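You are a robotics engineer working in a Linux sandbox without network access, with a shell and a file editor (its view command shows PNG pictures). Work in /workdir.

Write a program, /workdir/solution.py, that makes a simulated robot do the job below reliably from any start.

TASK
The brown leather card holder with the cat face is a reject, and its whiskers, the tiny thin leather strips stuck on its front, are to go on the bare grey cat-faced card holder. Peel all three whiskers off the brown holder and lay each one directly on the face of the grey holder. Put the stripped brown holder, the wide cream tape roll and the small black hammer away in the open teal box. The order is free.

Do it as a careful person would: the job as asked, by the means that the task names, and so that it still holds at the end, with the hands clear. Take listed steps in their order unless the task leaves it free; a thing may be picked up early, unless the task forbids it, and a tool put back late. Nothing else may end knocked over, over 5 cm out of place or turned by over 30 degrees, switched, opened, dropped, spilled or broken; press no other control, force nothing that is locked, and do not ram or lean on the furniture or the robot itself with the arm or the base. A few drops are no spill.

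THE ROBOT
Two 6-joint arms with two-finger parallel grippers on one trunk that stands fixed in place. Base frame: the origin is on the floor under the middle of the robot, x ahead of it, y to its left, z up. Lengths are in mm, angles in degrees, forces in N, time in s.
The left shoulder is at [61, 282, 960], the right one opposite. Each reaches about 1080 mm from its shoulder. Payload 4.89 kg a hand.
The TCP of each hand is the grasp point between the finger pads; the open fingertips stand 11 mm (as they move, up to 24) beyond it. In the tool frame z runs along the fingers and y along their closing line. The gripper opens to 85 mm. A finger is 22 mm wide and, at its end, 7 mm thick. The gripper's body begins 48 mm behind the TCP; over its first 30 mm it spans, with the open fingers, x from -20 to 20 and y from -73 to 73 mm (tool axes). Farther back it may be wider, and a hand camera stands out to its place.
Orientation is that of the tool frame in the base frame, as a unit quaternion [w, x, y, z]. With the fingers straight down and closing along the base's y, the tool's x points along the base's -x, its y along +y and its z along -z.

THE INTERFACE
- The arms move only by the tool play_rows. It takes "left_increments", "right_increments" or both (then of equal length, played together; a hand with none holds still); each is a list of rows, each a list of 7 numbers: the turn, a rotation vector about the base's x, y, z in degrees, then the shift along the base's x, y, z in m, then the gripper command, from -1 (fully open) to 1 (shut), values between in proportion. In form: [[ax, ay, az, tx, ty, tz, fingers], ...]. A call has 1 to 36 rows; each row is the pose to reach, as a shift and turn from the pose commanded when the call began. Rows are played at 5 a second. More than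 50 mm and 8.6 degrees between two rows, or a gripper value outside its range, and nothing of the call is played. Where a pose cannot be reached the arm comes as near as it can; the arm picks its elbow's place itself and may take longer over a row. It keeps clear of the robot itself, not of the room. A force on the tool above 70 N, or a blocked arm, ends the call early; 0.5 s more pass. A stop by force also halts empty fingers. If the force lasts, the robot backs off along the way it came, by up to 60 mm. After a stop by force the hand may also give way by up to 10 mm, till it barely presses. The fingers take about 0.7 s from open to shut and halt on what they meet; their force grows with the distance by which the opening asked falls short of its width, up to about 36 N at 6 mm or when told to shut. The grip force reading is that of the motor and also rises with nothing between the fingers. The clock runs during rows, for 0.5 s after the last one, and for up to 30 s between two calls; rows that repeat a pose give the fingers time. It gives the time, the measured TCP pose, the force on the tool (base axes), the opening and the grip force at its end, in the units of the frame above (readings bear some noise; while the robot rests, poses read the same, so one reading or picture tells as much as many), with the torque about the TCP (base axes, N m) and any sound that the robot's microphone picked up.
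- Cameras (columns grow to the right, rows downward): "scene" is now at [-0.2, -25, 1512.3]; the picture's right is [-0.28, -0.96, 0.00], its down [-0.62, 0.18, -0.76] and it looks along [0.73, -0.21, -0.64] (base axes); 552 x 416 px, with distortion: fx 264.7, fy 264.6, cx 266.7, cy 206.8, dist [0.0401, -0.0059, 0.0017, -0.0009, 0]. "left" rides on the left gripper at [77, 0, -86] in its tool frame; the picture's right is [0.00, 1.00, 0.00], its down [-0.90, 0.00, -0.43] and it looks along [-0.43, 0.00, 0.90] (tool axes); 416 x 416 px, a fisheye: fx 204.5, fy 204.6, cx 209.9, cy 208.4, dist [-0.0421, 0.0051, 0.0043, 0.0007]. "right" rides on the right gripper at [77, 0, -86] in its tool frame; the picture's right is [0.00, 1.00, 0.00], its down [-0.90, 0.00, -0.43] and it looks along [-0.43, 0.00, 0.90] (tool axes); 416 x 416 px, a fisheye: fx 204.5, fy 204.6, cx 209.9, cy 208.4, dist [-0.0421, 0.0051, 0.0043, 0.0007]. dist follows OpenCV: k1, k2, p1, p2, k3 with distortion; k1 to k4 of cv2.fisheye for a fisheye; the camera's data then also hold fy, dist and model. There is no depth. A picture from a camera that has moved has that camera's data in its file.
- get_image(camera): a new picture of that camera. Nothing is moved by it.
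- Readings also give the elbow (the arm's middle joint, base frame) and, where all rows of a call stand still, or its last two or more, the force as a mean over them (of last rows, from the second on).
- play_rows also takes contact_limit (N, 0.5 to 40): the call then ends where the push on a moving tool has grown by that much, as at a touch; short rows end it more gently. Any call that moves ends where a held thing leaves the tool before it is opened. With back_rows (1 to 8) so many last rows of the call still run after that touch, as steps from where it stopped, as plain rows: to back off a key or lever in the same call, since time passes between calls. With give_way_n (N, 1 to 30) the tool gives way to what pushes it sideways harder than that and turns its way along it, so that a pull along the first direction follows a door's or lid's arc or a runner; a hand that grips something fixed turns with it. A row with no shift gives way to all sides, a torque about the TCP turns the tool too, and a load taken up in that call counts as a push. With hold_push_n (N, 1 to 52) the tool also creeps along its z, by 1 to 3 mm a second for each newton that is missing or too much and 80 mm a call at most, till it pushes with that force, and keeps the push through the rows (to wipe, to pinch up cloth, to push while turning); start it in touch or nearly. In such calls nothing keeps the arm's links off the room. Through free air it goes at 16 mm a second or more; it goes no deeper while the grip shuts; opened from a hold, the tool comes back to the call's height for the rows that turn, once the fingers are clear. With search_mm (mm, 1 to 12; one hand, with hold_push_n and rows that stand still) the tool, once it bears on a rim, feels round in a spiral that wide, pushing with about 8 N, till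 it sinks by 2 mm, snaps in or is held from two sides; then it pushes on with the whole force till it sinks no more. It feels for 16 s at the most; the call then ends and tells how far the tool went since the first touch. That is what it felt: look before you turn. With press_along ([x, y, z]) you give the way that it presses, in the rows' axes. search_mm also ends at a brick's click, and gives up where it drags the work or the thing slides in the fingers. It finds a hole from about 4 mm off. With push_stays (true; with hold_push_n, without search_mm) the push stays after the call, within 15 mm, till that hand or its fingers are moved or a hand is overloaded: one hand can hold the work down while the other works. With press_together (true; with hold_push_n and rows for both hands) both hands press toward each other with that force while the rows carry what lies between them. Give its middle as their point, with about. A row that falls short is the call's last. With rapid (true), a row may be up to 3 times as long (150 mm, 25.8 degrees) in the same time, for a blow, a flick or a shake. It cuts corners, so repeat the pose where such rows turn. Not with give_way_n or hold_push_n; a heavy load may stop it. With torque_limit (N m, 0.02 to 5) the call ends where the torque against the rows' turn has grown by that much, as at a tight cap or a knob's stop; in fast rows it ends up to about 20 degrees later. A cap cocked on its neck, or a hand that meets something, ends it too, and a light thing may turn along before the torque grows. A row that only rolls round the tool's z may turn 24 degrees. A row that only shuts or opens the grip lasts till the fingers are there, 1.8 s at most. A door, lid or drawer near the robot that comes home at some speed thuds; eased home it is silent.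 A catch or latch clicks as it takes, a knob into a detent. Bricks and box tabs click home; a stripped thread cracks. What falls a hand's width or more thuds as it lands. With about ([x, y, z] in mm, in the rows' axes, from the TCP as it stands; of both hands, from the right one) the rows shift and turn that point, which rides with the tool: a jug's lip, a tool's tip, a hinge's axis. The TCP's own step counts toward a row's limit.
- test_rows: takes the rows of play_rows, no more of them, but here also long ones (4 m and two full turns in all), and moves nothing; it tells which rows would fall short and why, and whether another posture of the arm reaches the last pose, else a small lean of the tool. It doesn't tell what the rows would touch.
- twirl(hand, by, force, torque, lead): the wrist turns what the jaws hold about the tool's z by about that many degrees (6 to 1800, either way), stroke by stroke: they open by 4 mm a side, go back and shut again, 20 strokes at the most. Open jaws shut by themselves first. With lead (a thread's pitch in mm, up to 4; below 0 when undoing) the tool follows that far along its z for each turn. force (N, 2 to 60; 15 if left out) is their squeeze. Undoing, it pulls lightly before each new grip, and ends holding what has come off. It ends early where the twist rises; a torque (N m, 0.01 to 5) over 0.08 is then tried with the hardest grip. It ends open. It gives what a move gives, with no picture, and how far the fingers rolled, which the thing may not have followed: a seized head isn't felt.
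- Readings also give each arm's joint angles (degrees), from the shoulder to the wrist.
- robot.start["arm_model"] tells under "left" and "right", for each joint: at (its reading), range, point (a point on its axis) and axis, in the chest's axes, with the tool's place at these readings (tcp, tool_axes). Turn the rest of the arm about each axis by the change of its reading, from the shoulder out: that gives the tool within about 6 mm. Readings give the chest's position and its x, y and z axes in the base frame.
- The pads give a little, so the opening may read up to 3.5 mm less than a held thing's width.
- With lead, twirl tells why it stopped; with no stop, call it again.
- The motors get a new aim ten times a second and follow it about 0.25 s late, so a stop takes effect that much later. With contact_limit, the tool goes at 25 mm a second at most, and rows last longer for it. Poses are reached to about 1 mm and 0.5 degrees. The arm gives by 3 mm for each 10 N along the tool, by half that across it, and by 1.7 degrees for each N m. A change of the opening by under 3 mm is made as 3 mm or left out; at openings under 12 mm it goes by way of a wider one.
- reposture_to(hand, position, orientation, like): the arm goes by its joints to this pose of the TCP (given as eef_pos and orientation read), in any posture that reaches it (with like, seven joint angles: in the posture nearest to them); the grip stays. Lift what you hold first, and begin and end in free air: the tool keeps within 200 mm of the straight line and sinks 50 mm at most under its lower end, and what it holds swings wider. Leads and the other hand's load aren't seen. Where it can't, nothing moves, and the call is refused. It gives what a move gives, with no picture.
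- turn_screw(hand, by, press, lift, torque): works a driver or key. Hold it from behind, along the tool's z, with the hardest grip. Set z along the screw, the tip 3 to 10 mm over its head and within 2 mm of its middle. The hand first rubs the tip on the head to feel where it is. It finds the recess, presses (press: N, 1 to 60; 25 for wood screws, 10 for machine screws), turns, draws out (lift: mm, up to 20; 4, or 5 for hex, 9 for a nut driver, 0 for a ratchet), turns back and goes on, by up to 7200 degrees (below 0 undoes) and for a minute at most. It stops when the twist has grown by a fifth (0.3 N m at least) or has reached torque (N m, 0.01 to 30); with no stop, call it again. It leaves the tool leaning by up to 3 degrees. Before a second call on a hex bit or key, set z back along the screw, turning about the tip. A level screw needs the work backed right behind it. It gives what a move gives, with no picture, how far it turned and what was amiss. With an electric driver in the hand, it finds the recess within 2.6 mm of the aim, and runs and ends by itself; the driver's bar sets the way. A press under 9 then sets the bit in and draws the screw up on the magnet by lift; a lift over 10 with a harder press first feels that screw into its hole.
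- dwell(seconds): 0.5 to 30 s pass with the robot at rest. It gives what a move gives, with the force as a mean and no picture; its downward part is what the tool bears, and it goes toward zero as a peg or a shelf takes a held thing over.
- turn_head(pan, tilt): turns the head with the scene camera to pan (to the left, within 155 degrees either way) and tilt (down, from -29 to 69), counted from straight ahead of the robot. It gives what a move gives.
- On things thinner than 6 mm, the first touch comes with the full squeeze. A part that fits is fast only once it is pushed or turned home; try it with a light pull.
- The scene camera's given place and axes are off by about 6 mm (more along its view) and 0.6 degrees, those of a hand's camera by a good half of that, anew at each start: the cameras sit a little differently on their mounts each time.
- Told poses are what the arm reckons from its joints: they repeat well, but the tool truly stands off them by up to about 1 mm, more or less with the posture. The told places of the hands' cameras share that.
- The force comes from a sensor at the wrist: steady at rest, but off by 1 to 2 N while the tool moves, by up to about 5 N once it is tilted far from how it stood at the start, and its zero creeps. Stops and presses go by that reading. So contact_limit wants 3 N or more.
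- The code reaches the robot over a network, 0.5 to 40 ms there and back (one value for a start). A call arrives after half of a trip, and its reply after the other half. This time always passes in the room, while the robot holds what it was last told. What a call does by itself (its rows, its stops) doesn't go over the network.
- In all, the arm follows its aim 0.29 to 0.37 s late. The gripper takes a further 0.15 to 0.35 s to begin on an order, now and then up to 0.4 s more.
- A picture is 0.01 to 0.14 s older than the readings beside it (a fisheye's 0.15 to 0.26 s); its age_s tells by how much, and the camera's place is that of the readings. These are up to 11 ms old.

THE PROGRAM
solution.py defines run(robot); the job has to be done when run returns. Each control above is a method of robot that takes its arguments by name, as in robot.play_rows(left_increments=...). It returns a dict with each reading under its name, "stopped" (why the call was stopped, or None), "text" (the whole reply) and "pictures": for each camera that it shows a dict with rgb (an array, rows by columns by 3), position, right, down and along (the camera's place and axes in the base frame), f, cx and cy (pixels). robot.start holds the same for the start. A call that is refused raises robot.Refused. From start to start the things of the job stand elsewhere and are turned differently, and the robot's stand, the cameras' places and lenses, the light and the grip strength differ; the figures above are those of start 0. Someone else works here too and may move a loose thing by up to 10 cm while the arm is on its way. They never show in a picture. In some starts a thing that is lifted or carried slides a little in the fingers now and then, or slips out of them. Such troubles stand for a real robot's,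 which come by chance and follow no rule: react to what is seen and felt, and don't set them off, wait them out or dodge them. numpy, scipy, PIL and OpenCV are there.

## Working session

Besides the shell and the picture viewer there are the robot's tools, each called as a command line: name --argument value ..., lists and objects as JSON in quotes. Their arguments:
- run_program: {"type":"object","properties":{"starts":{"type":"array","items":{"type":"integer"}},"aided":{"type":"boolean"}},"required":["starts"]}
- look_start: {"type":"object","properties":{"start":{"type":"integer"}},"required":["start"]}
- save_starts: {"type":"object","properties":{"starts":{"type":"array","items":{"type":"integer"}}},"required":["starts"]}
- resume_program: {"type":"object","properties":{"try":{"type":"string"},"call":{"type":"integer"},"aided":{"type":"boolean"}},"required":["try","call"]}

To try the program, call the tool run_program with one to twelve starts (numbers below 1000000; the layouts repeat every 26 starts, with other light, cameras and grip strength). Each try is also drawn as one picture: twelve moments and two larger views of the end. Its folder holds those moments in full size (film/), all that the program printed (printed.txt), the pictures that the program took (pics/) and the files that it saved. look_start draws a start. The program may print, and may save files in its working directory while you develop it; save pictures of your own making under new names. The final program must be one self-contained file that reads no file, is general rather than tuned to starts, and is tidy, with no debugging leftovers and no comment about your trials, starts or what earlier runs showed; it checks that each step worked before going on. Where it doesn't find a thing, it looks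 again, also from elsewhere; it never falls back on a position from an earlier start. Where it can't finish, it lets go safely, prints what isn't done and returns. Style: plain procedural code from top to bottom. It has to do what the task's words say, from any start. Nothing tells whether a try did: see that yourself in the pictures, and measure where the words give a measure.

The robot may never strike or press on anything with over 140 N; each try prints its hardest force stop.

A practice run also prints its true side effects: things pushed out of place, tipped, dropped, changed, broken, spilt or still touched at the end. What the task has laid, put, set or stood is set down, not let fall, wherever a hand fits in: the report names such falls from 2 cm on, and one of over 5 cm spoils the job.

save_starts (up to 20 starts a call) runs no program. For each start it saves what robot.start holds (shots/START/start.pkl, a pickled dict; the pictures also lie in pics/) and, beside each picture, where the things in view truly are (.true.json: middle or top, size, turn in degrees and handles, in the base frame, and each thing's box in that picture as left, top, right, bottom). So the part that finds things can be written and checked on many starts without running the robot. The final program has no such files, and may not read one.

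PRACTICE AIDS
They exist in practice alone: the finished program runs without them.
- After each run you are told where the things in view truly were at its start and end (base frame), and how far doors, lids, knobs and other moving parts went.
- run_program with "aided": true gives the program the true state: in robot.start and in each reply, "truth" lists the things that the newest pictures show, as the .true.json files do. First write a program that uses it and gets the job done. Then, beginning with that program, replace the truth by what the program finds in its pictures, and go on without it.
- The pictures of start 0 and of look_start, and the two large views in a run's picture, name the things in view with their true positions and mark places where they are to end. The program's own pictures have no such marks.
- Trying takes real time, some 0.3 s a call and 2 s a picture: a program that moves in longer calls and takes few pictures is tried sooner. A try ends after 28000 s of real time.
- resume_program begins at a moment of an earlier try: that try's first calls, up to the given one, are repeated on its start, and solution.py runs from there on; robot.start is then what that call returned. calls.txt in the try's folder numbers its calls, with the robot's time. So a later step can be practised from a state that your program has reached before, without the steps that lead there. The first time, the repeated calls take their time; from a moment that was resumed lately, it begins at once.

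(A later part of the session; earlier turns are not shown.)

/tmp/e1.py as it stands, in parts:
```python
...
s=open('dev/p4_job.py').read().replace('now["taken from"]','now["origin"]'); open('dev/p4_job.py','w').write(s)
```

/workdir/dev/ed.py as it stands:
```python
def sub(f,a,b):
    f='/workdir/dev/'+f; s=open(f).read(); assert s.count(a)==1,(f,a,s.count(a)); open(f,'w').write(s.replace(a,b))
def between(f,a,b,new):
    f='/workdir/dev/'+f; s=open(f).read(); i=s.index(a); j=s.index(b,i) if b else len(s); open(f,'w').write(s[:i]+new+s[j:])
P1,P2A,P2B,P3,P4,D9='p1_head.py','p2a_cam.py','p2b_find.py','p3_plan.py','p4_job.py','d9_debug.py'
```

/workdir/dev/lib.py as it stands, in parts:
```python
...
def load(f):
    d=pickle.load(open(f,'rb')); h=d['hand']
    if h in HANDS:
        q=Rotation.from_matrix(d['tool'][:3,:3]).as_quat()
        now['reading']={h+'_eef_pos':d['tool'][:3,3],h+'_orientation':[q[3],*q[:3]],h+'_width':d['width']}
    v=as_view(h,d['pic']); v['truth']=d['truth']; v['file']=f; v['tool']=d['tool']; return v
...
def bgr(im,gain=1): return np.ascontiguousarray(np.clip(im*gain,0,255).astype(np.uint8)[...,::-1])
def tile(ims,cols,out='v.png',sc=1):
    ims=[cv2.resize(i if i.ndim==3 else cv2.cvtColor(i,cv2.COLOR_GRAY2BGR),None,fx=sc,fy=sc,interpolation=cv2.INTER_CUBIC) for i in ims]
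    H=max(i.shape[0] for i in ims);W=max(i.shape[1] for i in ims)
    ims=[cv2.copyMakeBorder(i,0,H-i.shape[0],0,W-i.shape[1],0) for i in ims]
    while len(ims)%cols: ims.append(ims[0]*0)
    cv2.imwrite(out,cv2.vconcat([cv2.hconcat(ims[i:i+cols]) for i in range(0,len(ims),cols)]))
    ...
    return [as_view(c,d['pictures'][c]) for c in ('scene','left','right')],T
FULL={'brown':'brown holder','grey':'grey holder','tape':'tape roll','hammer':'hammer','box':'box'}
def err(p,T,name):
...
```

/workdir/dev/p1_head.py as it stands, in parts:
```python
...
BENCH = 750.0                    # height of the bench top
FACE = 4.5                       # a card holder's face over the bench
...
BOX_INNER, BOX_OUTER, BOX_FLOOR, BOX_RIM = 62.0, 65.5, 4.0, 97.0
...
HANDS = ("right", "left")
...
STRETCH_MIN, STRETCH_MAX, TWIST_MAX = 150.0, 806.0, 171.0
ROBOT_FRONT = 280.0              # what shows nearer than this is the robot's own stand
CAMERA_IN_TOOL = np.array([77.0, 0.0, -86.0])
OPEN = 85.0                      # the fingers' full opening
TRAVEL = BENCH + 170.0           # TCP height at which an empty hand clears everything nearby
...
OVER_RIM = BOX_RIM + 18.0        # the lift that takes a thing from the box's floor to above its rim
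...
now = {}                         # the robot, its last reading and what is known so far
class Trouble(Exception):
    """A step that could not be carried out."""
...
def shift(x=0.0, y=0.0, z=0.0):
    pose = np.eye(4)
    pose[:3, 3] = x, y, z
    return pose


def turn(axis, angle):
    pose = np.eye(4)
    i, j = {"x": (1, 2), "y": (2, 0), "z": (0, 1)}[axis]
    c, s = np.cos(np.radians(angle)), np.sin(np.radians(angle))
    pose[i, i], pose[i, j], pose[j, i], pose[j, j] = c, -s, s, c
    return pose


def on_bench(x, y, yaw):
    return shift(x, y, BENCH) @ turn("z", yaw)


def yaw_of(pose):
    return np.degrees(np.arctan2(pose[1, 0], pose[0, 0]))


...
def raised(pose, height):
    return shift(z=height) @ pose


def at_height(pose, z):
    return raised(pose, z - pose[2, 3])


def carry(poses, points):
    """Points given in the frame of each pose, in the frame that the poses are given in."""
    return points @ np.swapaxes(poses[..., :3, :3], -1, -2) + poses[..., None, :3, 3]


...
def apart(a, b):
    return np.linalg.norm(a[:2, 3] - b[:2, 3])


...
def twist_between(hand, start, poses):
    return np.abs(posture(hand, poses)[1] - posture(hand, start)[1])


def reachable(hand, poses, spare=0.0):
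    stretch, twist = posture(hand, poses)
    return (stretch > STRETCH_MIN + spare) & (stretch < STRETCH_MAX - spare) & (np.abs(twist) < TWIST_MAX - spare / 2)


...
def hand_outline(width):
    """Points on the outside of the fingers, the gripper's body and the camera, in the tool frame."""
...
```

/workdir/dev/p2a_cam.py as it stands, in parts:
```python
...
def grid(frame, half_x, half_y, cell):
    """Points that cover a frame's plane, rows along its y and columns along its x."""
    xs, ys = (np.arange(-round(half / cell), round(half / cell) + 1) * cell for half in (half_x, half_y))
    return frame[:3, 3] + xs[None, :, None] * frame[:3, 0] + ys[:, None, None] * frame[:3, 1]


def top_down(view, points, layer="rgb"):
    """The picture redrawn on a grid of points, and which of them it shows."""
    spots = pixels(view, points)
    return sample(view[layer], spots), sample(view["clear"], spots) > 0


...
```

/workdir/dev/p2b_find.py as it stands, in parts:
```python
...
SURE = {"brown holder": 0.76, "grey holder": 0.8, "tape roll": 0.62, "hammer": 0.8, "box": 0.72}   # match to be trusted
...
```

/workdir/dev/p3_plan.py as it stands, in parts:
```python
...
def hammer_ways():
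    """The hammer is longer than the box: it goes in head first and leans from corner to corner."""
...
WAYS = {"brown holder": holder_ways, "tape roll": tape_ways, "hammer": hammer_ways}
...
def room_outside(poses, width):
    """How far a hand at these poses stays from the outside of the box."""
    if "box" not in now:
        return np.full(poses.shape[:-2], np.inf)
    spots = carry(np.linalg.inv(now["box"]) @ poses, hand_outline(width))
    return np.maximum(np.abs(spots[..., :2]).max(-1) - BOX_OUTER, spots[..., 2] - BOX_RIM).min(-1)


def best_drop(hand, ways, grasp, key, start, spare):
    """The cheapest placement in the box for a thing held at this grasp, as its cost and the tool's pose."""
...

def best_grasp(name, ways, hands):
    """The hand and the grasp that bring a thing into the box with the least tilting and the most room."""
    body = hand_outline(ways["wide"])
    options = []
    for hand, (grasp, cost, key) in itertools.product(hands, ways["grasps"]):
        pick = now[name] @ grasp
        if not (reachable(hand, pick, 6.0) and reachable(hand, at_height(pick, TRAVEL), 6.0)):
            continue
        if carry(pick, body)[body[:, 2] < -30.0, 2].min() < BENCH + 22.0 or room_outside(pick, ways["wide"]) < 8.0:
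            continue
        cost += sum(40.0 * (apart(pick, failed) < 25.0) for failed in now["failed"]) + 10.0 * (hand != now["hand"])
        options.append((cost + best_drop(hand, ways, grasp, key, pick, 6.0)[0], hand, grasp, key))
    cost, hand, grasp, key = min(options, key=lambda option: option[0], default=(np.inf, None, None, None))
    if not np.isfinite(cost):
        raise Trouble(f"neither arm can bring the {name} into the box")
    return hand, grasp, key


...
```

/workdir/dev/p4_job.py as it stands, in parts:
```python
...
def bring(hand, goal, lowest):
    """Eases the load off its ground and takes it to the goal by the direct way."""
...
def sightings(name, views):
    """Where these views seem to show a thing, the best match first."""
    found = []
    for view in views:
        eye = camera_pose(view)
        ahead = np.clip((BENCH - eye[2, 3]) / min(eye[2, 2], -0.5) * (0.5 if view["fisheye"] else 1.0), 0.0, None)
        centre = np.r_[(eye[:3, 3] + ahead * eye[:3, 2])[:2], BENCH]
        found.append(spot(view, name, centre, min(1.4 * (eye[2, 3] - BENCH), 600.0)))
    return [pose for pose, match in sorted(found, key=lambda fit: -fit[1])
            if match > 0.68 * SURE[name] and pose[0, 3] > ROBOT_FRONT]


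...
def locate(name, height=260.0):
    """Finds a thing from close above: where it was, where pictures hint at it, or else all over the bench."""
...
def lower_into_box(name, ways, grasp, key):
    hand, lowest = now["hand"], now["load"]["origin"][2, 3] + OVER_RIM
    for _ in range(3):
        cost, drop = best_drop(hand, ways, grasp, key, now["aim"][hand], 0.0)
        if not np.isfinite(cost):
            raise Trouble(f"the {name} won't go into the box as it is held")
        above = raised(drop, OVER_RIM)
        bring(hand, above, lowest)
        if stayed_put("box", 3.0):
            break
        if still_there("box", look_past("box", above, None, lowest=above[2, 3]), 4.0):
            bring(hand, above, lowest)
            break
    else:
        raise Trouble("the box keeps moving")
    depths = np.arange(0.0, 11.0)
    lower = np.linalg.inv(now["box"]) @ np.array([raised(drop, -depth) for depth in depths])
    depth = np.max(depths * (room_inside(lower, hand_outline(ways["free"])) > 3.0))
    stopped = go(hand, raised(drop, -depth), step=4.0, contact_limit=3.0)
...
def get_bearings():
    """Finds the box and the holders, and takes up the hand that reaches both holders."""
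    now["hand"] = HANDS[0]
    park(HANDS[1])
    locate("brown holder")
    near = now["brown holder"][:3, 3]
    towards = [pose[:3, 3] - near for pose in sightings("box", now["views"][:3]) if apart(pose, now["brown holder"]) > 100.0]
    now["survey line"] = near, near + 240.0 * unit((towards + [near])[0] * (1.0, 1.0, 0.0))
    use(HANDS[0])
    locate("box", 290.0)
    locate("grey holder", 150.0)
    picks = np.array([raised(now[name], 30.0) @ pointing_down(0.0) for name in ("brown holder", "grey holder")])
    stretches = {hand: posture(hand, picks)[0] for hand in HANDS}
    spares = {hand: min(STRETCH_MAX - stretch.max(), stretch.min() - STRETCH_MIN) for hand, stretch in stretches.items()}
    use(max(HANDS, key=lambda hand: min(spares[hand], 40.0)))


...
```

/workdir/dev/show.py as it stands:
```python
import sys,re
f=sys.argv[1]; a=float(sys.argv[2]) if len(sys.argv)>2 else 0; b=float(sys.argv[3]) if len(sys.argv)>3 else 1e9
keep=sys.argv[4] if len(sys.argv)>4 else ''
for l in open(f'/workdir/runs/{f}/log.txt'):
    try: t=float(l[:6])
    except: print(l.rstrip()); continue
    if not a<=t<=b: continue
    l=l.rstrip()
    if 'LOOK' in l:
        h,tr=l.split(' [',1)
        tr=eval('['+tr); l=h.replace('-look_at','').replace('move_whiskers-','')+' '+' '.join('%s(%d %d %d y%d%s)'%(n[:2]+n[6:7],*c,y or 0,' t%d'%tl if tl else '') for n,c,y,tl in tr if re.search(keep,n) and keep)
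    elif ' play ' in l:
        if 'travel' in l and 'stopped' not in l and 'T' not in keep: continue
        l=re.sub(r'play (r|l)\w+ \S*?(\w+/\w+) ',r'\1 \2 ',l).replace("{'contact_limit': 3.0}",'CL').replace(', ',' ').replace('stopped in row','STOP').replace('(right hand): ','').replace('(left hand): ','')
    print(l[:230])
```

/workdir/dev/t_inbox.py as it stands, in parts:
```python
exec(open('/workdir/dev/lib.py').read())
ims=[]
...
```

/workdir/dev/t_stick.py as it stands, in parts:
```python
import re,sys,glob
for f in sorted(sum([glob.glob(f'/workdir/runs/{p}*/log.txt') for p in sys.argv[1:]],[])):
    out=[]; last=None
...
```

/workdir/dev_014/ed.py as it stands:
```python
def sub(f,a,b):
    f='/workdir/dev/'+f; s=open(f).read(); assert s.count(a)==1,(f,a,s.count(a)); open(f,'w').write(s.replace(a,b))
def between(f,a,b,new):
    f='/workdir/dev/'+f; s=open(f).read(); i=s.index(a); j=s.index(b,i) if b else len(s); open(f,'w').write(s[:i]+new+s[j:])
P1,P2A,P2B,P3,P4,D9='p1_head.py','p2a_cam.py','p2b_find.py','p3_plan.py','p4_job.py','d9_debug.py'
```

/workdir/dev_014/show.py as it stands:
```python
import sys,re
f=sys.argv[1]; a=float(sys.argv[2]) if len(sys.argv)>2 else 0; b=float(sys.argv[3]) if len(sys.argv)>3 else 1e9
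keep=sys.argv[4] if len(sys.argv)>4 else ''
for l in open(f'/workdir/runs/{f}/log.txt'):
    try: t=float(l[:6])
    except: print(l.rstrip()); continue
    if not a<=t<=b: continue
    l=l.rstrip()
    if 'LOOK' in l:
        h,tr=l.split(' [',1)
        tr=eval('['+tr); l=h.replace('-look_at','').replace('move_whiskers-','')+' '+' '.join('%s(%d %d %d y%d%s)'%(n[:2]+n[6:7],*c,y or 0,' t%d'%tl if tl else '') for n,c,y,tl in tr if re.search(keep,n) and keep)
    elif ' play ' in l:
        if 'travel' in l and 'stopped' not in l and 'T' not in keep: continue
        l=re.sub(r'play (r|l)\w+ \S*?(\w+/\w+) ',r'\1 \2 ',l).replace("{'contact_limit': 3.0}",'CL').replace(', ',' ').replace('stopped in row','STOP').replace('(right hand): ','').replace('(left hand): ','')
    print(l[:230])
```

run_program --starts '[26,27,28,29,30,31]'

```text
start 26: the program ran to its end; ended at 314 s after 164 calls; force stops 0; side effects: none; picture: runs/025_start26/film.png
truly, at the start (base frame, mm): cat card holder middle [720.0, -13.0, 753.0], turned -59.0 degrees; brown cat holder middle [609.0, 114.0, 753.0], turned -45.0 degrees; double-sided tape roll middle [773.0, 143.0, 762.0], turned -45.0 degrees; small hammer middle [910.0, -201.0, 758.0], turned -134.0 degrees; leather offcut middle [483.0, 236.0, 752.0], turned -45.0 degrees; leather offcut middle [498.0, 238.0, 752.0], turned -45.0 degrees; leather offcut middle [502.0, 249.0, 751.0], turned -45.0 degrees; leather offcut middle [457.0, 280.0, 751.0], turned -45.0 degrees; leather offcut middle [487.0, 220.0, 752.0], turned -45.0 degrees; leather offcut middle [445.0, 244.0, 751.0], turned -45.0 degrees; tape liner scrap middle [425.0, 261.0, 752.0], turned -45.0 degrees; leather offcut middle [463.0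, 223.0, 750.0], turned -45.0 degrees; leather offcut middle [424.0, 271.0, 751.0], turned -45.0 degrees; thread wisp middle [424.0, 251.0, 750.0], turned -45.0 degrees; tape liner scrap middle [419.0, 240.0, 752.0], turned -45.0 degrees; leather sliver middle [418.0, 247.0, 751.0], turned -45.0 degrees
truly, at the end (base frame, mm): crooked brown whisker middle [722.0, -42.0, 756.0], turned -29.0 degrees; cat card holder middle [720.0, -13.0, 753.0], turned -59.0 degrees; brown whisker middle [710.0, 12.0, 756.0], turned -59.0 degrees; brown whisker middle [690.0, 1.0, 756.0], turned 122.0 degrees; double-sided tape roll middle [852.0, 29.0, 769.0], turned -76.0 degrees; small hammer middle [890.0, -145.0, 758.0], turned 7.0 degrees; folded leather liner sheet middle [684.0, 378.0, 758.0], its own corners [[446.0, 404.0, 758.0], [448.0, 400.0, 757.0], [664.0, 616.0, 757.0], [661.0, 619.0, 759.0]], 52% lying open; folded faux leather middle [697.0, 373.0, 758.0], its own corners [[565.0, 293.0, 761.0], [447.0, 399.0, 754.0], [664.0, 616.0, 755.0], [661.0, 619.0, 761.0]], 59% lying open; faux leather sheet middle [695.0, 377.0, 753.0], its own corners [[462.0, 408.0, 753.0], [722.0, 136.0, 753.0], [928.0, 352.0, 753.0], [667.0, 613.0, 753.0]], 100% lying open
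truly, parts that move: table drawer slides from 0 (shut) to 280 (open) mm: 0 at the start, 0 to 0 on the way, 0 at the end
Trying again: stopped in row 5 (right hand): the held thing left the tool; the commanded pose is now the measured one
Trying again: neither arm can bring the hammer into the box
Trying again: neither arm can bring the hammer into the box
Trying again: neither arm can bring the hammer into the box
Trying again: neither arm can bring the hammer into the box
Trying again: neither arm can bring the hammer into the box
Trying again: neither arm can bring the hammer into the box
Not done: putting the hammer away (the hammer is not in the box)
end 314 s

start 27: the program ran to its end; ended at 261 s after 126 calls; force stops 0; side effects: none; picture: runs/025_start27/film.png
truly, at the start (base frame, mm): cat card holder middle [650.0, -155.0, 753.0], turned -59.0 degrees; brown cat holder middle [538.0, -27.0, 753.0], turned -45.0 degrees; double-sided tape roll middle [703.0, 2.0, 762.0], turned -45.0 degrees; small hammer middle [850.0, -359.0, 758.0], turned -78.0 degrees; folded leather liner sheet middle [613.0, 237.0, 759.0], its own corners [[375.0, 263.0, 758.0], [377.0, 259.0, 757.0], [593.0, 475.0, 757.0], [590.0, 478.0, 759.0]], 52% lying open; folded faux leather middle [626.0, 232.0, 758.0], its own corners [[494.0, 152.0, 761.0], [376.0, 258.0, 754.0], [593.0, 475.0, 755.0], [590.0, 478.0, 761.0]], 59% lying open; faux leather sheet middle [624.0, 236.0, 753.0], its own corners [[391.0, 267.0, 753.0], [651.0, -5.0, 753.0], [857.0, 210.0, 753.0], [596.0, 472.0, 753.0]], 100% lying open; faux leather sheet middle [625.0, 235.0, 751.0], its own corners [[392.0, 268.0, 751.0], [651.0, -9.0, 751.0], [859.0, 209.0, 751.0],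 [596.0, 472.0, 751.0]], 100% lying open; leather offcut middle [428.0, 97.0, 752.0], turned -45.0 degrees; leather offcut middle [412.0, 95.0, 752.0], turned -45.0 degrees; leather offcut middle [416.0, 79.0, 752.0], turned -45.0 degrees; leather offcut middle [386.0, 139.0, 751.0], turned -45.0 degrees
truly, at the end (base frame, mm): cat card holder middle [650.0, -156.0, 753.0], turned -59.0 degrees; brown cat holder middle [808.0, -112.0, 757.0], turned -46.0 degrees; double-sided tape roll middle [795.0, -133.0, 768.0], turned -69.0 degrees; small hammer middle [808.0, -127.0, 804.0], turned -92.0 degrees
truly, parts that move: table drawer slides from 0 (shut) to 280 (open) mm: 0 at the start, 0 to 0 on the way, 0 at the end; rivet press ram slides from 0 (shut) to 26 (open) mm: -0 at the start, -0 to -0 on the way, -0 at the end
end 261 s

start 28: the program ran to its end; ended at 273 s after 129 calls; force stops 0; side effects: none; picture: runs/025_start28/film.png
truly, at the start (base frame, mm): cat card holder middle [685.0, -119.0, 753.0], turned -59.0 degrees; brown cat holder middle [574.0, 8.0, 753.0], turned -45.0 degrees; double-sided tape roll middle [738.0, 37.0, 762.0], turned -45.0 degrees; small hammer middle [823.0, -289.0, 758.0], turned -149.0 degrees; folded leather liner sheet middle [649.0, 272.0, 759.0], its own corners [[411.0, 298.0, 758.0], [413.0, 294.0, 757.0], [628.0, 510.0, 757.0], [626.0, 513.0, 759.0]], 52% lying open; folded faux leather middle [662.0, 267.0, 758.0], its own corners [[529.0, 187.0, 761.0], [411.0, 293.0, 754.0], [628.0, 510.0, 755.0], [626.0, 513.0, 761.0]], 59% lying open; leather offcut middle [463.0, 132.0, 752.0], turned -45.0 degrees; faux leather sheet middle [659.0, 271.0, 753.0], its own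 corners [[427.0, 302.0, 753.0], [687.0, 30.0, 753.0], [893.0, 245.0, 753.0], [631.0, 507.0, 753.0]], 100% lying open; faux leather sheet middle [660.0, 270.0, 751.0], its own corners [[427.0, 303.0, 751.0], [686.0, 26.0, 751.0], [895.0, 244.0, 751.0], [631.0, 507.0, 751.0]], 100% lying open; leather offcut middle [447.0, 130.0, 752.0], turned -45.0 degrees; leather offcut middle [451.0, 114.0, 752.0], turned -45.0 degrees; leather offcut middle [422.0, 174.0, 751.0], turned -45.0 degrees; leather offcut middle [428.0, 117.0, 750.0], turned -45.0 degrees; leather offcut middle [410.0, 138.0, 751.0], turned -45.0 degrees; thread wisp middle [389.0, 145.0, 750.0], turned -45.0 degrees; tape liner scrap middle [390.0, 155.0, 752.0], turned -45.0 degrees
truly, at the end (base frame, mm): cat card holder middle [685.0, -120.0, 753.0], turned -59.0 degrees; brown cat holder middle [840.0, -81.0, 757.0], turned -45.0 degrees; double-sided tape roll middle [823.0, -88.0, 768.0], turned -74.0 degrees; small hammer middle [838.0, -87.0, 807.0], turned -179.0 degrees
truly, parts that move: table drawer slides from 0 (shut) to 280 (open) mm: 0 at the start, 0 to 0 on the way, 0 at the end
end 273 s

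start 29: the program ran to its end; ended at 262 s after 125 calls; force stops 0; side effects: none; picture: runs/025_start29/film.png
truly, at the start (base frame, mm): cat card holder middle [350.0, -469.0, 753.0], turned -104.0 degrees; brown cat holder middle [361.0, -300.0, 753.0], turned -90.0 degrees; gift box top [485.0, -550.0, 754.0], turned -90.0 degrees; double-sided tape roll middle [498.0, -396.0, 762.0], turned -90.0 degrees; small hammer middle [286.0, -677.0, 758.0], turned 78.0 degrees; gift box middle [485.0, -550.0, 798.0], turned -90.0 degrees; thread spool middle [521.0, -682.0, 774.0], turned -122.0 degrees; leather thread caddy middle [519.0, -694.0, 781.0], turned -90.0 degrees; six-prong pricking iron middle [496.0, -712.0, 768.0], turned -4.0 degrees; leather patch middle [613.0, -596.0, 756.0], turned -75.0 degrees; order note middle [534.0, -787.0, 751.0], its own corners [[492.0, -739.0, 750.0], [503.0, -844.0, 750.0], [576.0, -836.0, 750.0], [565.0, -732.0, 754.0]], 100% lying open; pattern sheet middle [612.0, -746.0, 750.0], its own corners [[548.0, -749.0, 752.0], [594.0, -807.0, 750.0], [677.0, -742.0, 750.0], [631.0, -684.0, 750.0]], 100% lying open; memo pad middle [612.0, -756.0, 754.0], turned -44.0 degrees; leather offcut middle [371.0, -75.0, 751.0], turned -90.0 degrees; leather offcut middle [381.0, -129.0, 751.0], turned -90.0 degrees; leather offcut middle [341.0, -58.0, 751.0], turned -90.0 degrees
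truly, at the end (base frame, mm): cat card holder middle [350.0, -469.0, 753.0], turned -104.0 degrees; brown cat holder middle [490.0, -556.0, 757.0], turned -180.0 degrees; double-sided tape roll middle [464.0, -544.0, 768.0], turned -118.0 degrees; small hammer middle [476.0, -543.0, 803.0], turned 134.0 degrees; gift box middle [483.0, -550.0, 798.0], turned -90.0 degrees; leather patch middle [613.0, -596.0, 756.0], turned -75.0 degrees; thread spool middle [521.0, -682.0, 774.0], turned -122.0 degrees; leather thread caddy middle [519.0, -694.0, 781.0], turned -90.0 degrees; six-prong pricking iron middle [496.0, -712.0, 768.0], turned -4.0 degrees
truly, parts that move: table drawer slides from 0 (shut) to 280 (open) mm: 0 at the start, 0 to 0 on the way, 0 at the end
end 262 s

start 30: the program ran to its end; ended at 291 s after 141 calls; force stops 0; side effects: none; picture: runs/025_start30/film.png
truly, at the start (base frame, mm): cat card holder middle [720.0, -84.0, 753.0], turned -59.0 degrees; brown cat holder middle [609.0, 43.0, 753.0], turned -45.0 degrees; double-sided tape roll middle [773.0, 72.0, 762.0], turned -45.0 degrees; small hammer middle [944.0, -326.0, 758.0], turned -111.0 degrees; leather offcut middle [498.0, 167.0, 752.0], turned -45.0 degrees; leather offcut middle [483.0, 166.0, 752.0], turned -45.0 degrees; leather offcut middle [457.0, 209.0, 751.0], turned -45.0 degrees; leather offcut middle [487.0, 150.0, 752.0], turned -45.0 degrees; leather offcut middle [445.0, 174.0, 751.0], turned -45.0 degrees; leather offcut middle [463.0, 152.0, 750.0], turned -45.0 degrees; tape liner scrap middle [425.0, 190.0, 752.0], turned -45.0 degrees; leather offcut middle [424.0, 200.0, 751.0], turned -45.0 degrees; thread wisp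 middle [424.0, 181.0, 750.0], turned -45.0 degrees; folded leather liner sheet middle [684.0, 307.0, 759.0], its own corners [[446.0, 333.0, 758.0], [448.0, 330.0, 757.0], [664.0, 545.0, 757.0], [661.0, 548.0, 759.0]], 52% lying open; folded faux leather middle [697.0, 302.0, 758.0], its own corners [[565.0, 222.0, 761.0], [447.0, 328.0, 754.0], [664.0, 545.0, 755.0], [661.0, 548.0, 761.0]], 59% lying open; faux leather sheet middle [695.0, 307.0, 753.0], its own corners [[462.0, 338.0, 753.0], [722.0, 65.0, 753.0], [928.0, 281.0, 753.0], [667.0, 542.0, 753.0]], 100% lying open
truly, at the end (base frame, mm): cat card holder middle [721.0, -85.0, 753.0], turned -59.0 degrees; brown cat holder middle [871.0, -51.0, 757.0], turned -46.0 degrees; double-sided tape roll middle [858.0, -45.0, 769.0], turned 71.0 degrees; small hammer middle [884.0, -46.0, 818.0], turned 1.0 degrees
truly, parts that move: table drawer slides from 0 (shut) to 280 (open) mm: 0 at the start, 0 to 0 on the way, 0 at the end; rivet press ram slides from 0 (shut) to 26 (open) mm: -0 at the start, -0 to -0 on the way, -0 at the end
Trying again: stopped in row 7 (right hand): the held thing left the tool; the commanded pose is now the measured one
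end 291 s

start 31: the program ran to its end; ended at 334 s after 171 calls; force stops 0; side effects: none; picture: runs/025_start31/film.png
truly, at the start (base frame, mm): cat card holder middle [756.0, -48.0, 753.0], turned -59.0 degrees; brown cat holder middle [644.0, 79.0, 753.0], turned -45.0 degrees; double-sided tape roll middle [809.0, 108.0, 762.0], turned -45.0 degrees; small hammer middle [941.0, -238.0, 758.0], turned 177.0 degrees; leather offcut middle [537.0, 214.0, 751.0], turned -45.0 degrees; leather offcut middle [534.0, 203.0, 752.0], turned -45.0 degrees; leather offcut middle [522.0, 185.0, 752.0], turned -45.0 degrees; leather offcut middle [518.0, 201.0, 752.0], turned -45.0 degrees; folded leather liner sheet middle [719.0, 343.0, 759.0], its own corners [[481.0, 369.0, 758.0], [483.0, 365.0, 757.0], [699.0, 581.0, 757.0], [696.0, 584.0, 759.0]], 52% lying open; leather offcut middle [498.0, 188.0, 750.0], turned -45.0 degrees; folded faux leather middle [732.0, 338.0, 758.0], its own corners [[600.0, 258.0, 761.0], [482.0, 364.0, 754.0], [699.0, 581.0, 755.0], [696.0, 584.0, 761.0]], 59% lying open; leather offcut middle [492.0, 245.0, 751.0], turned -45.0 degrees; faux leather sheet middle [730.0, 342.0, 753.0], its own corners [[497.0, 373.0, 753.0], [757.0, 101.0, 753.0], [964.0, 317.0, 753.0], [702.0, 578.0, 753.0]], 100% lying open; leather offcut middle [481.0, 209.0, 751.0], turned -45.0 degrees; faux leather sheet middle [731.0, 341.0, 751.0], its own corners [[498.0, 374.0, 751.0], [757.0, 97.0, 751.0], [965.0, 315.0, 751.0], [702.0, 578.0, 751.0]], 100% lying open; tape liner scrap middle [474.0, 214.0, 752.0], turned -44.0 degrees
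truly, at the end (base frame, mm): crooked brown whisker middle [759.0, -78.0, 756.0], turned -29.0 degrees; cat card holder middle [756.0, -48.0, 753.0], turned -59.0 degrees; brown cat holder middle [912.0, -15.0, 757.0], turned -136.0 degrees; gift box top [908.0, -10.0, 754.0], turned -45.0 degrees; double-sided tape roll middle [913.0, -7.0, 769.0], turned -72.0 degrees; small hammer middle [909.0, 0.0, 813.0], turned 90.0 degrees
truly, parts that move: table drawer slides from 0 (shut) to 280 (open) mm: 0 at the start, 0 to 0 on the way, 0 at the end
Trying again: stopped in row 9 (right hand): the held thing left the tool; the commanded pose is now the measured one
Trying again: the hammer is not where it was
Trying again: stopped in row 7 (right hand): the held thing left the tool; the commanded pose is now the measured one
end 334 s
```

```bash
cd /workdir; python3 dev/show.py 025_start26 195 285 '' | grep -v "glance\|strips" | cut -c1-150 | tail -32; ls runs/025_start26/*.pkl | tail -22 | head -12
```

```text
 233.0 LOOK 37_put_away-locate-follow 
 233.0   spot box (872.0 22.1 750.0 y45) 0.90
 233.0   spot tape roll in the box (861.1 23.1 756.0 y0) 0.97
 233.0   spot tape roll in the box (858.1 22.4 764.0 y0) 0.99
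 233.0   spot tape roll in the box (854.1 20.8 776.0 y0) 0.49
 233.0   spot hammer (893.9 -194.6 750.0 y-134) 0.98
 233.0   spot hammer (909.9 -202.2 750.0 y-134) 0.95
 233.0   spot hammer (758.6 -100.1 750.0 y46) 0.70
 233.0   spot hammer (879.5 304.7 750.0 y-135) 0.73
 233.0   spot hammer (1071.9 208.2 750.0 y-133) 0.55
 233.0   spot hammer (908.7 -201.4 750.0 y-134) 0.94
 233.0   spot hammer (909.2 -203.0 750.0 y-134) 0.91
 242.8 LOOK 38_put_away-locate-follow 
 242.8   spot hammer (910.1 -203.2 750.0 y-134) 0.94
 253.7 LOOK 39_put_away-take-locate-follow 
 253.7   spot box (872.0 24.1 750.0 y45) 0.90
 256.3 LOOK 40_put_away-take-locate-follow 
 256.3   spot hammer (910.0 -201.5 750.0 y-134) 0.95
 264.5 LOOK 41_put_away-take 
 264.5   still hammer (910.0 -201.5 750.0 y-134) (909.9 -201.2 750.0 y-134) 0.98 True
 265.6 r put_away/take 2  [918.7 -192.0 802.1] goal [919.5 -191.2 801.7] tilt 30 F [1.4 -0.3 -1.4] T [0.06 0.14 0.14] w 38.1
 268.9 r take/touch 13 CL [919.0 -192.1 777.9] goal [919.5 -191.2 777.7] tilt 30 F [1.8 -0.3 -1.0] T [0.05 0.2 0.15] w 38.1
 271.3 r take/set_fingers 6  [918.9 -192.1 777.9] goal [919.5 -191.2 777.7] tilt 30 F [2.3 0.2 -1.1] T [0.1 0.18 0.13] w 11.8
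 274.6 r lower_into_box/bring 13  [894.7 -99.8 906.9] goal [895.1 -99.5 907.4] tilt 20 F [0.4 -0.8 -2.4] T [0.14 0.04 0.08] w 11.8
 276.0 r lower_into_box/bring 13  [880.7 -49.3 916.3] goal [862.2 24.1 927.3] tilt 10 F [0.8 -0.5 -0.3] T [0.07 0.12 0.08] w 0.0 STOP 5 the held thing
 276.0 TROUBLE stopped in row 5 (right hand): the held thing left the tool; the commanded pose is now the measured one
 277.9 r recover/set_fingers 6  [880.9 -49.4 916.2] goal [880.7 -49.3 916.3] tilt 15 F [1.2 -0.8 -0.5] T [0.13 0.15 0.09] w 0.0  ['heard: thud']
 280.1 r release/set_fingers 6  [880.9 -49.4 916.2] goal [880.7 -49.3 916.3] tilt 15 F [1.1 -0.7 -0.5] T [0.1 0.15 0.08] w 10.7
 280.9 r recover/recover 1  [880.9 -49.3 919.9] goal [880.7 -49.3 920.0] tilt 15 F [0.3 -0.3 -0.7] T [0.06 0.02 0.04] w 10.7
 283.4 LOOK 42_put_away-follow 
 283.4   spot hammer (891.1 -144.5 750.0 y7) 0.98
 283.4   spot hammer (891.0 -144.4 750.0 y7) 0.98
runs/025_start26/29_put_away-take-use-look_at.pkl
runs/025_start26/30_put_away-take-use-look_at.pkl
runs/025_start26/31_put_away-take-use-look_at.pkl
runs/025_start26/32_put_away-take-locate-follow-look_at.pkl
runs/025_start26/33_put_away-take-locate-follow-look_at.pkl
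runs/025_start26/34_put_away-take.pkl
runs/025_start26/35_way-lower_into_box-stayed_put-stayed_put.pkl
runs/025_start26/36_put_away-locate-follow-look_at.pkl
runs/025_start26/37_put_away-locate-follow-look_at.pkl
runs/025_start26/38_put_away-locate-follow-look_at.pkl
runs/025_start26/39_put_away-take-locate-follow-look_at.pkl
runs/025_start26/40_put_away-take-locate-follow-look_at.pkl
```

```bash
cd /workdir; cat > dev/t_end.py <<'EOF'
exec(open('/workdir/dev/lib.py').read())
ims=[]; rows=[]
for r in sorted(sum([glob.glob(f'/workdir/runs/{p}*') for p in sys.argv[1:]],[])):
    fs=sorted(glob.glob(r+'/*.pkl'),key=os.path.getmtime); fs=sorted(fs,key=lambda f:int(os.path.basename(f).split('_')[0]))
    g=[f for f in fs if 'on_grey' in f][-1]; d=pickle.load(open(g,'rb')); now['mount']=d['now']['mount']; v=load(g)
    im=bgr(top_down(v,grid(d['now']['grey holder']@shift(0,0,FACE),66,50,0.55))[0][::-1],1.3); cv2.putText(im,r.split('/')[-1],(3,14),0,0.5,(0,0,255),1); ims.append(im)
    best=None
    for f in fs:
        if 'put_away-locate' in f:
            d=pickle.load(open(f,'rb'))
            if apart(d['tool'],d['now']['box'])<90: best=f
    d=pickle.load(open(best,'rb')); now['mount']=d['now']['mount']; v=load(best)
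    rows.append(bgr(top_down(v,grid(d['now']['box']@shift(0,0,70),90,90,0.75))[0][::-1],1.5))
tile(ims+rows,len(ims))
EOF
python3 dev/t_end.py 025; grep -h "peel lifted" runs/025*/log.txt | awk '{printf "%s/%s ",$4,$6}'
```

```text
0.77/0.93 0.56/0.85 0.56/0.98 0.52/0.93 0.48/0.91 0.59/0.95 0.74/0.91 0.51/0.94 0.60/0.96 0.50/0.92 0.51/0.90 0.59/0.98 0.51/0.92 0.51/0.92 0.58/0.99 0.70/0.93 0.59/0.86 0.57/0.97 
```

View /workdir/v.png

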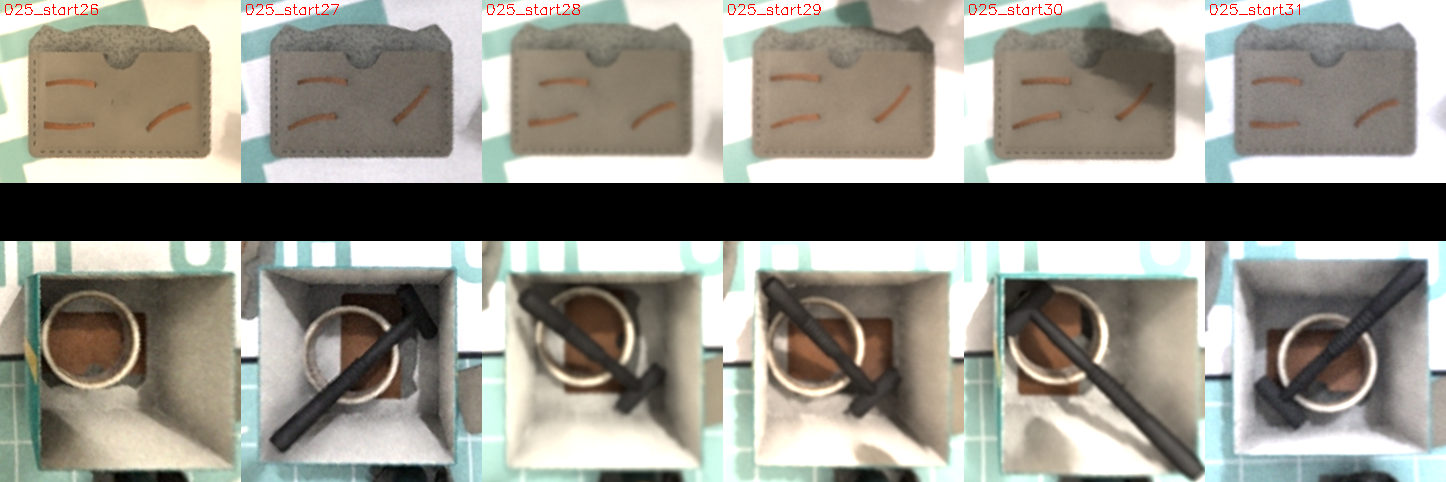

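```bash
cd /workdir; cat > dev/t_near.py <<'EOF'
exec(open('/workdir/dev/lib.py').read())
L=pickle.load(open('/workdir/dev/layouts.pk','rb'))
rng=np.random.default_rng(0); now['failed']=[]; now['hand']='right'; now['stowed']=[]
clutter=lambda pose:0.0
name=sys.argv[1]; N=int(sys.argv[2])
top_down=lambda v,p,l:(np.zeros(p.shape),np.ones(p.shape[:-1],bool)); now['views']=[0]
res=[];t0=time.time()
while len(res)<N:
    k=int(rng.integers(26)); T=L[k]
    box=T['brown']@np.linalg.inv(L[0]['brown'])@on_bench(872,24,45); now['box']=box
    src=T[{'hammer':'hammer','brown holder':'brown','tape roll':'tape'}[name]]
    f=rng.uniform(0,1); p=src[:2,3]*(1-f)+box[:2,3]*f+rng.normal(0,45,2)
    pose=on_bench(*p,rng.uniform(0,360)); now[name]=pose
    ways=WAYS[name]()
    body=carry(np.linalg.inv(box)@pose,ways['body'])
    gap=np.abs(body[:,:2]).max(1).min()-BOX_OUTER
    if gap<1 or np.abs(carry(np.linalg.inv(box),pose[None,:3,3])[0,:2]).max()<70: continue
    try: best_grasp(name,ways,HANDS); ok=1
    except Trouble: ok=0
    res.append((k,gap,ok,pose))
    if time.time()-t0>500: break
pickle.dump(res,open('/tmp/near_%s.pk'%name[:4],'wb'))
g=np.array([r[1] for r in res]); ok=np.array([r[2] for r in res])
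for a,b in ((0,15),(15,30),(30,50),(50,80),(80,400)): m=(g>=a)&(g<b); print(a,b,m.sum(),ok[m].sum())
print('time',time.time()-t0,'fail far',[(r[0],round(r[1]),np.round(r[3][:2,3]).tolist(),round(yaw_of(r[3]))) for r in res if not r[2] and r[1]>80][:12])
EOF
(timeout 560 python3 dev/t_near.py hammer 120 > /tmp/a.txt &  timeout 250 python3 dev/t_near.py "brown holder" 80 > /tmp/b.txt; timeout 250 python3 dev/t_near.py "tape roll" 40 >> /tmp/b.txt; wait); cat /tmp/a.txt /tmp/b.txt
```

```text
0 15 17 16
15 30 18 18
30 50 26 25
50 80 30 29
80 400 29 27
time 168.09625220298767 fail far [(20, 129, [1091.0, -288.0], -12), (20, 124, [1083.0, -290.0], -50)]
0 15 6 5
15 30 10 10
30 50 12 12
50 80 17 17
80 400 35 35
time 38.56407141685486 fail far []
0 15 9 9
15 30 9 9
30 50 9 9
50 80 9 9
80 400 4 4
time 85.0595645904541 fail far []
```

```bash
cd /workdir; cat > dev/t_why.py <<'EOF'
exec(open('/workdir/dev/lib.py').read())
now['failed']=[]; now['hand']='right'; now['stowed']=[]
def why(box,pose):
    now['box']=box; now['hammer']=pose; ways=hammer_ways(); body=hand_outline(ways['wide'])
    for hand in HANDS:
        c=dict(reach=0,low=0,box=0,drop=0,ok=0); rooms=[]
        for grasp,cost,key in ways['grasps']:
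            pick=pose@grasp
            if not (reachable(hand, pick, 6.0) and reachable(hand, at_height(pick, TRAVEL), 6.0)): c['reach']+=1; continue
            if carry(pick, body)[body[:, 2] < -30.0, 2].min() < BENCH + 22.0: c['low']+=1; continue
            d=best_drop(hand,ways,grasp,key,pick,6.0)[0]
            if not np.isfinite(d): c['drop']+=1; continue
            rooms.append(round(float(room_outside(pick,ways['wide']))))
            c['box' if rooms[-1]<8 else 'ok']+=1
        print(hand,c,sorted(rooms)[-6:])
why(on_bench(872,24,45),on_bench(891,-144.5,7))
L=pickle.load(open('/workdir/dev/layouts.pk','rb'))
for k,gap,ok,pose in pickle.load(open('/tmp/near_hamm.pk','rb')):
    if not ok:
        box=L[k]['brown']@np.linalg.inv(L[0]['brown'])@on_bench(872,24,45); print(k,round(gap),np.round(box[:2,3]),np.round(pose[:2,3]),round(yaw_of(pose))); why(box,pose)
EOF
timeout 500 python3 dev/t_why.py
```

```text
right {'reach': 334, 'low': 10, 'box': 0, 'drop': 106, 'ok': 0} []
left {'reach': 402, 'low': 5, 'box': 1, 'drop': 42, 'ok': 0} [-10]
20 129 [978. -11.] [1091. -288.] -12
right {'reach': 429, 'low': 3, 'box': 0, 'drop': 18, 'ok': 0} []
left {'reach': 450, 'low': 0, 'box': 0, 'drop': 0, 'ok': 0} []
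6 38 [908. -82.] [ 995. -191.] 66
right {'reach': 360, 'low': 5, 'box': 8, 'drop': 77, 'ok': 0} [-25, -25, -24, -23, -22, -8]
left {'reach': 450, 'low': 0, 'box': 0, 'drop': 0, 'ok': 0} []
11 11 [908. -11.] [ 952. -125.] 66
right {'reach': 322, 'low': 5, 'box': 11, 'drop': 112, 'ok': 0} [-25, -24, -23, -23, -19, -16]
left {'reach': 450, 'low': 0, 'box': 0, 'drop': 0, 'ok': 0} []
22 66 [907.  60.] [1002. -103.] 27
right {'reach': 375, 'low': 10, 'box': 0, 'drop': 65, 'ok': 0} []
left {'reach': 450, 'low': 0, 'box': 0, 'drop': 0, 'ok': 0} []
20 124 [978. -11.] [1083. -290.] -50
right {'reach': 440, 'low': 3, 'box': 0, 'drop': 7, 'ok': 0} []
left {'reach': 450, 'low': 0, 'box': 0, 'drop': 0, 'ok': 0} []
```

```bash
cd /workdir; cat dev/x_chaos.py; cat > dev/t_stage.py <<'EOF'
exec(open('/workdir/dev/lib.py').read())
now['failed']=[]; now['hand']='right'; now['stowed']=[]
L=pickle.load(open('/workdir/dev/layouts.pk','rb'))
for k in (20,22,19,3,14):
    now['box']=L[k]['brown']@np.linalg.inv(L[0]['brown'])@on_bench(872,24,45); out=''
    for yaw in range(0,360,30):
        now['hammer']=L[k]['brown']@turn('z',yaw)
        try: out+=best_grasp('hammer',hammer_ways(),HANDS)[0][0]
        except Trouble: out+='-'
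    print(k,out)
EOF
timeout 500 python3 dev/t_stage.py
```

```text
def snap(tag):
    hand = now["hand"]; r = now["robot"].get_image(camera=hand); now["n"] = now.get("n", 0) + 1
    for t in r["truth"]:
        for k, n in (("brown holder", "brown cat holder"), ("grey holder", "cat card holder")):
            if t["name"] == n: now[k] = on_bench(*t["centre"][:2], t["yaw"])
    now["views"].append(as_view(hand, r["pictures"][hand]))
    if tag: pickle.dump({"pic": r["pictures"][hand], "truth": r.get("truth"), "hand": hand, "tool": tool(hand), "width": opening(hand), "now": {k: v for k, v in now.items() if k in SHAPES or k == "mount"}}, open("%02d_%s.pkl" % (now["n"], tag), "wb"))
    return [t for t in r["truth"] if "whisker" in t["name"]]
def run(robot):
    now.clear()
    now.update(robot=robot, reading=robot.start, bench=shift(z=BENCH), mount={}, surveys={}, failed=[], stowed=[])
    now.update(aim={hand: tool(hand) for hand in HANDS}, width=dict.fromkeys(HANDS, OPEN))
    now.update(origin=None, searches=0, stripped=False)
    now["views"] = [as_view(camera, picture) for camera, picture in robot.start["pictures"].items()]
    get_bearings(); hand = now["hand"]
    rng = np.random.default_rng(int(now["box"][0, 3] * 100))
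    known = []
    def update(W):
        for t in W:
            known[:] = [k for k in known if np.linalg.norm(np.subtract(k["centre"], t["centre"])) > 6] + [t]
    def as_pose(t): return shift(*t["centre"][:2], 0) @ turn("z", t["yaw"])
    target = now["brown holder"][:3, 3]
    for trial in range(9):
        try:
            if trial < 3: target = now["brown holder"][:3, 3]
            found = []
            for k in range(2):
                travel(hand, viewpoint(target, 150, rng.uniform(-60, 60), 0) if k == 0 else viewpoint(target, 70, rng.uniform(-60, 60), 10), OPEN, lowest=LOW + 40)
                if k == 1: break
                found = snap("top")
                if len(found) < 3: found = found + [t for t in snap(None) if t not in found]
                break
            B = np.linalg.inv(now["brown holder"])
            cands = sorted([t for t in found if t["centre"][2] > 745], key=lambda t: np.linalg.norm(np.array(t["centre"][:2]) - target[:2]))
            if trial < 3: cands = [t for t in cands if t["tilt"] < 5 and abs(carry(B, np.array([t["centre"]]))[0, 0]) < 40] or cands
            if not cands: print("none seen"); target = (now["brown holder"][:3, 3] + now["grey holder"][:3, 3]) / 2; continue
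            t = cands[0]; w = as_pose(t); w[2, 3] = FACE if relief(np.array([t["centre"]]))[0] > 0 else 0.0
            now["leancost"] = -6.0 if rng.random() < 0.5 else 3.0
            out = "%d B(%.0f %.0f y%.0f) t%d" % (trial, *carry(B, np.array([t["centre"]]))[0, :2], (t["yaw"] - yaw_of(now["brown holder"]) + 90) % 180 - 90, t["tilt"])
            grasp = None
            try:
                grasp = take_whisker("bench", [w], [as_pose(o) for o in found if o is not t])
            finally:
                out += " cost %.0f" % (now["cost"] - (now["leancost"] - 3.0) * (now["leancost"] < 0))
            out += " x%.0f tilt%.0f w%.1f" % ((grasp @ shift(0, 0, fingertip(NARROW)))[0, 3], tilt_of(grasp), opening(hand))
            base = now["aim"][hand]
            move(hand, raised(base, 20), shift(0, 40, 20) @ base, raised(base, 20), settle=10)
            out += " held w%.1f" % opening(hand)
            kind = rng.integers(4)
            place = [now["brown holder"] @ shift(rng.uniform(-12, 20), rng.uniform(-14, 12)), now["brown holder"] @ shift(rng.uniform(35, 110), rng.uniform(-30, 20)),
                     now["grey holder"] @ shift(rng.uniform(-70, -10), rng.uniform(-30, 15)), now["brown holder"] @ shift(rng.uniform(-90, 70), rng.uniform(-70, -50))][kind]
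            for _ in range(200):
                pose = pinch(*place[:2, 3], rng.uniform(-180, 180), 0, rng.choice([-1, 1]) * rng.uniform(20, 50), 3.0, BENCH + rng.uniform(20, 32))
                if reachable(hand, pose, 10) and room_outside(pose, NARROW) > 15 and carry(pose, hand_outline(NARROW))[:, 2].min() > BENCH + 19: break
            travel(hand, pose, lowest=LOW + 30); out += " w%.1f" % opening(hand)
            release(hand, 20.0); target = place[:3, 3]
            print(out)
            go(hand, raised(now["aim"][hand], 30))
            if kind == 0:
                whiskers_on_brown(int(rng.integers(360)))
            else:
                look_at(target + (30, 0, 0), 160.0, rng.uniform(-120, 120))
        except Trouble as trouble:
            print(out, "TROUBLE", str(trouble)[:50]); now["origin"] = None; set_fingers(hand, 13.0); go(hand, raised(now["aim"][hand], 60))
20 rrrllllrrrrr
22 lrrlrrrrllll
19 lrrlrrllllll
3 rrrrrrrrrrrr
14 rrrrrrrrrrrr
```

```bash
cd /workdir; cat > /tmp/e.py <<'EOF'
exec(open('dev/ed.py').read())
sub(P3,'''def best_grasp(name, ways, hands):''','''def stopover(hand, grasp, start):
    """The tool's pose that sets a held thing down where the brown holder lay; None if that can't be done."""
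    drops = np.array([now["free place"] @ turn("z", yaw) @ grasp for yaw in range(0, 360, 15)])
    good = reachable(hand, drops, 6.0) & reachable(hand, raised(drops, OVER_RIM), 6.0)
    drops = drops[good & (room_outside(drops, OPEN) > 8.0) & ("brown holder" in now["stowed"])]
    return drops[np.argmin(twist_between(hand, start, drops))] if len(drops) else None


def best_grasp(name, ways, hands):''')
sub(P3,'''        options.append((cost + best_drop(hand, ways, grasp, key, pick, 6.0)[0], hand, grasp, key))
''','''        onward = best_drop(hand, ways, grasp, key, pick, 6.0)[0]
        if not np.isfinite(onward) and stopover(hand, grasp, pick) is not None:
            onward = 500.0
        options.append((cost + onward, hand, grasp, key))
''')
sub(P4,'''        if not np.isfinite(cost):
            raise Trouble(f"the {name} won't go into the box as it is held")
''','''        if not np.isfinite(cost):
            nearer = stopover(hand, grasp, now["aim"][hand])
            if nearer is not None:
                bring(hand, raised(nearer, OVER_RIM), lowest)
                now["load"]["origin"], now[name] = nearer, nearer @ np.linalg.inv(grasp)
            raise Trouble(f"the {name} won't go into the box as it is held")
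''')
sub(P4,'''    locate("brown holder")
    near = now["brown holder"][:3, 3]
''','''    locate("brown holder")
    now["free place"] = now["brown holder"]
    near = now["brown holder"][:3, 3]
''')
sub(P4,'''    return [pose for pose, match in sorted(found, key=lambda fit: -fit[1])
            if match > 0.68 * SURE[name] and pose[0, 3] > ROBOT_FRONT]
''','''    return [pose for pose, match in sorted(found, key=lambda fit: -fit[1])
            if match > 0.68 * SURE[name] and pose[0, 3] > ROBOT_FRONT]
''')
sub(P1,'ROBOT_FRONT = 280.0              # what shows nearer than this is the robot\'s own stand','ROBOT_FRONT = 180.0              # what shows nearer than this is the robot\'s own stand')
EOF
python3 /tmp/e.py; cat dev/t_flip.py dev/t_crop.py dev/t_wh7.py | head -70
```

```text
exec(open('/workdir/dev/lib.py').read())
ims=[]
for run in sorted(glob.glob('runs/01[24]_*')):
    k=0
    for f in sorted(glob.glob(run+'/*.pkl')):
        d=pickle.load(open(f,'rb'))
        for t in d['truth'] or []:
            if 'whisker' in t['name'] and t['tilt']>60 and t['centre'][2]>740 and t['centre'][2]<760 and k<8:
                now.update(d['now']); v=load(f); e=camera_pose(v)
                if np.linalg.norm(e[:3,3]-t['centre'])>185: continue
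                rgb,seen=top_down(v,grid(shift(*t['centre']),25,25,0.25))
                if seen.mean()<0.9: continue
                im=bgr(rgb,1.1); cv2.putText(im,run[5:].replace('_start','/')+' '+os.path.basename(f)[:2]+' t%d'%t['tilt'],(2,14),0,0.45,(0,0,255),1); ims.append(im); k+=1
print(len(ims)); tile(ims,8)
exec(open('/workdir/dev/lib.py').read())
ims=[]
run=sys.argv[1]
for f in sorted(glob.glob(f'runs/{run}/*top.pkl'))[int(sys.argv[2]):]:
    d=pickle.load(open(f,'rb')); now.update(d['now']); v=load(f)
    rgb,seen=top_down(v,grid(now['brown holder']@shift(0,-25,3),60,55,0.33))
    im=bgr(rgb[::-1],1.3); cv2.putText(im,os.path.basename(f)[:2],(2,14),0,0.5,(0,0,255),1); ims.append(im)
    B=np.linalg.inv(now['brown holder'])
    print(os.path.basename(f)[:2],yaw_of(now['brown holder']).round(),now['brown holder'][:2,3],[(t['name'][:2],t['centre'],t['yaw'],t['tilt'],t['foot_top_z']) for t in d['truth'] if 'whisk' in t['name']])
tile(ims,4,out=sys.argv[3])
exec(open('/workdir/dev/lib.py').read())
now['stowed']=[]
if not os.path.exists('/tmp/ev.pkl'):
    G=pickle.load(open('/tmp/brown_groups.pkl','rb')); keep={}; _s=strips; out=[]
    def strips(e,p,l): keep['e']=e.astype(np.float32); keep['p']=p; return []
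    for run,n,S,mount,T in G:
        now['mount']=mount; stuck_whiskers(S); out.append((run,n,keep['e'],keep['p'],T,len(S)))
    pickle.dump(out,open('/tmp/ev.pkl','wb')); strips=_s
D=pickle.load(open('/tmp/ev.pkl','rb'))
src=open('/workdir/dev/p2b_find.py').read(); src=src[src.index('def strips'):src.index('def red_streaks')]
def test(label,s):
    g=dict(globals()); exec(s,g); E=[]; miss=extra=0
    for run,n,e,P,T,k in D:
        W=g['strips'](e.copy(),P,0.68)
        for p,tilt in T:
            w=min(W,key=lambda w:apart(w,p),default=None)
            if w is None or apart(w,p)>9: miss+=1; continue
            d=np.linalg.inv(p)@w; E.append((d[0,3],d[1,3],(yaw_of(d)+90)%180-90))
        extra+=sum(min(apart(w,p) for p,_ in T)>9 for w in W)
    E=np.array(E); print(label,len(E),'miss',miss,'extra',extra,'rms',np.sqrt((E**2).mean(0)),'p95',np.percentile(np.abs(E),95,axis=0),'max',np.abs(E).max(0))
test('base',src)
for cap,al,ac in ((0.5,16,4.5),(0.5,17.5,3.5),(0.4,17.5,3.0),(0.4,18.5,3.0),(0.3,18,3.0),(0.55,18,3.0)):
    test(f'{cap} {al} {ac}',src.replace('evidence[near] ** 2','np.minimum(evidence[near], %f) ** 3'%cap).replace('(along < 16.0) & (across < 4.5)',f'(along < {al}) & (across < {ac})').replace('range(3)','range(5)').replace('evidence[near] = 0.0','evidence[(along < 17.0) & (across < 4.5)] = 0.0'))
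```

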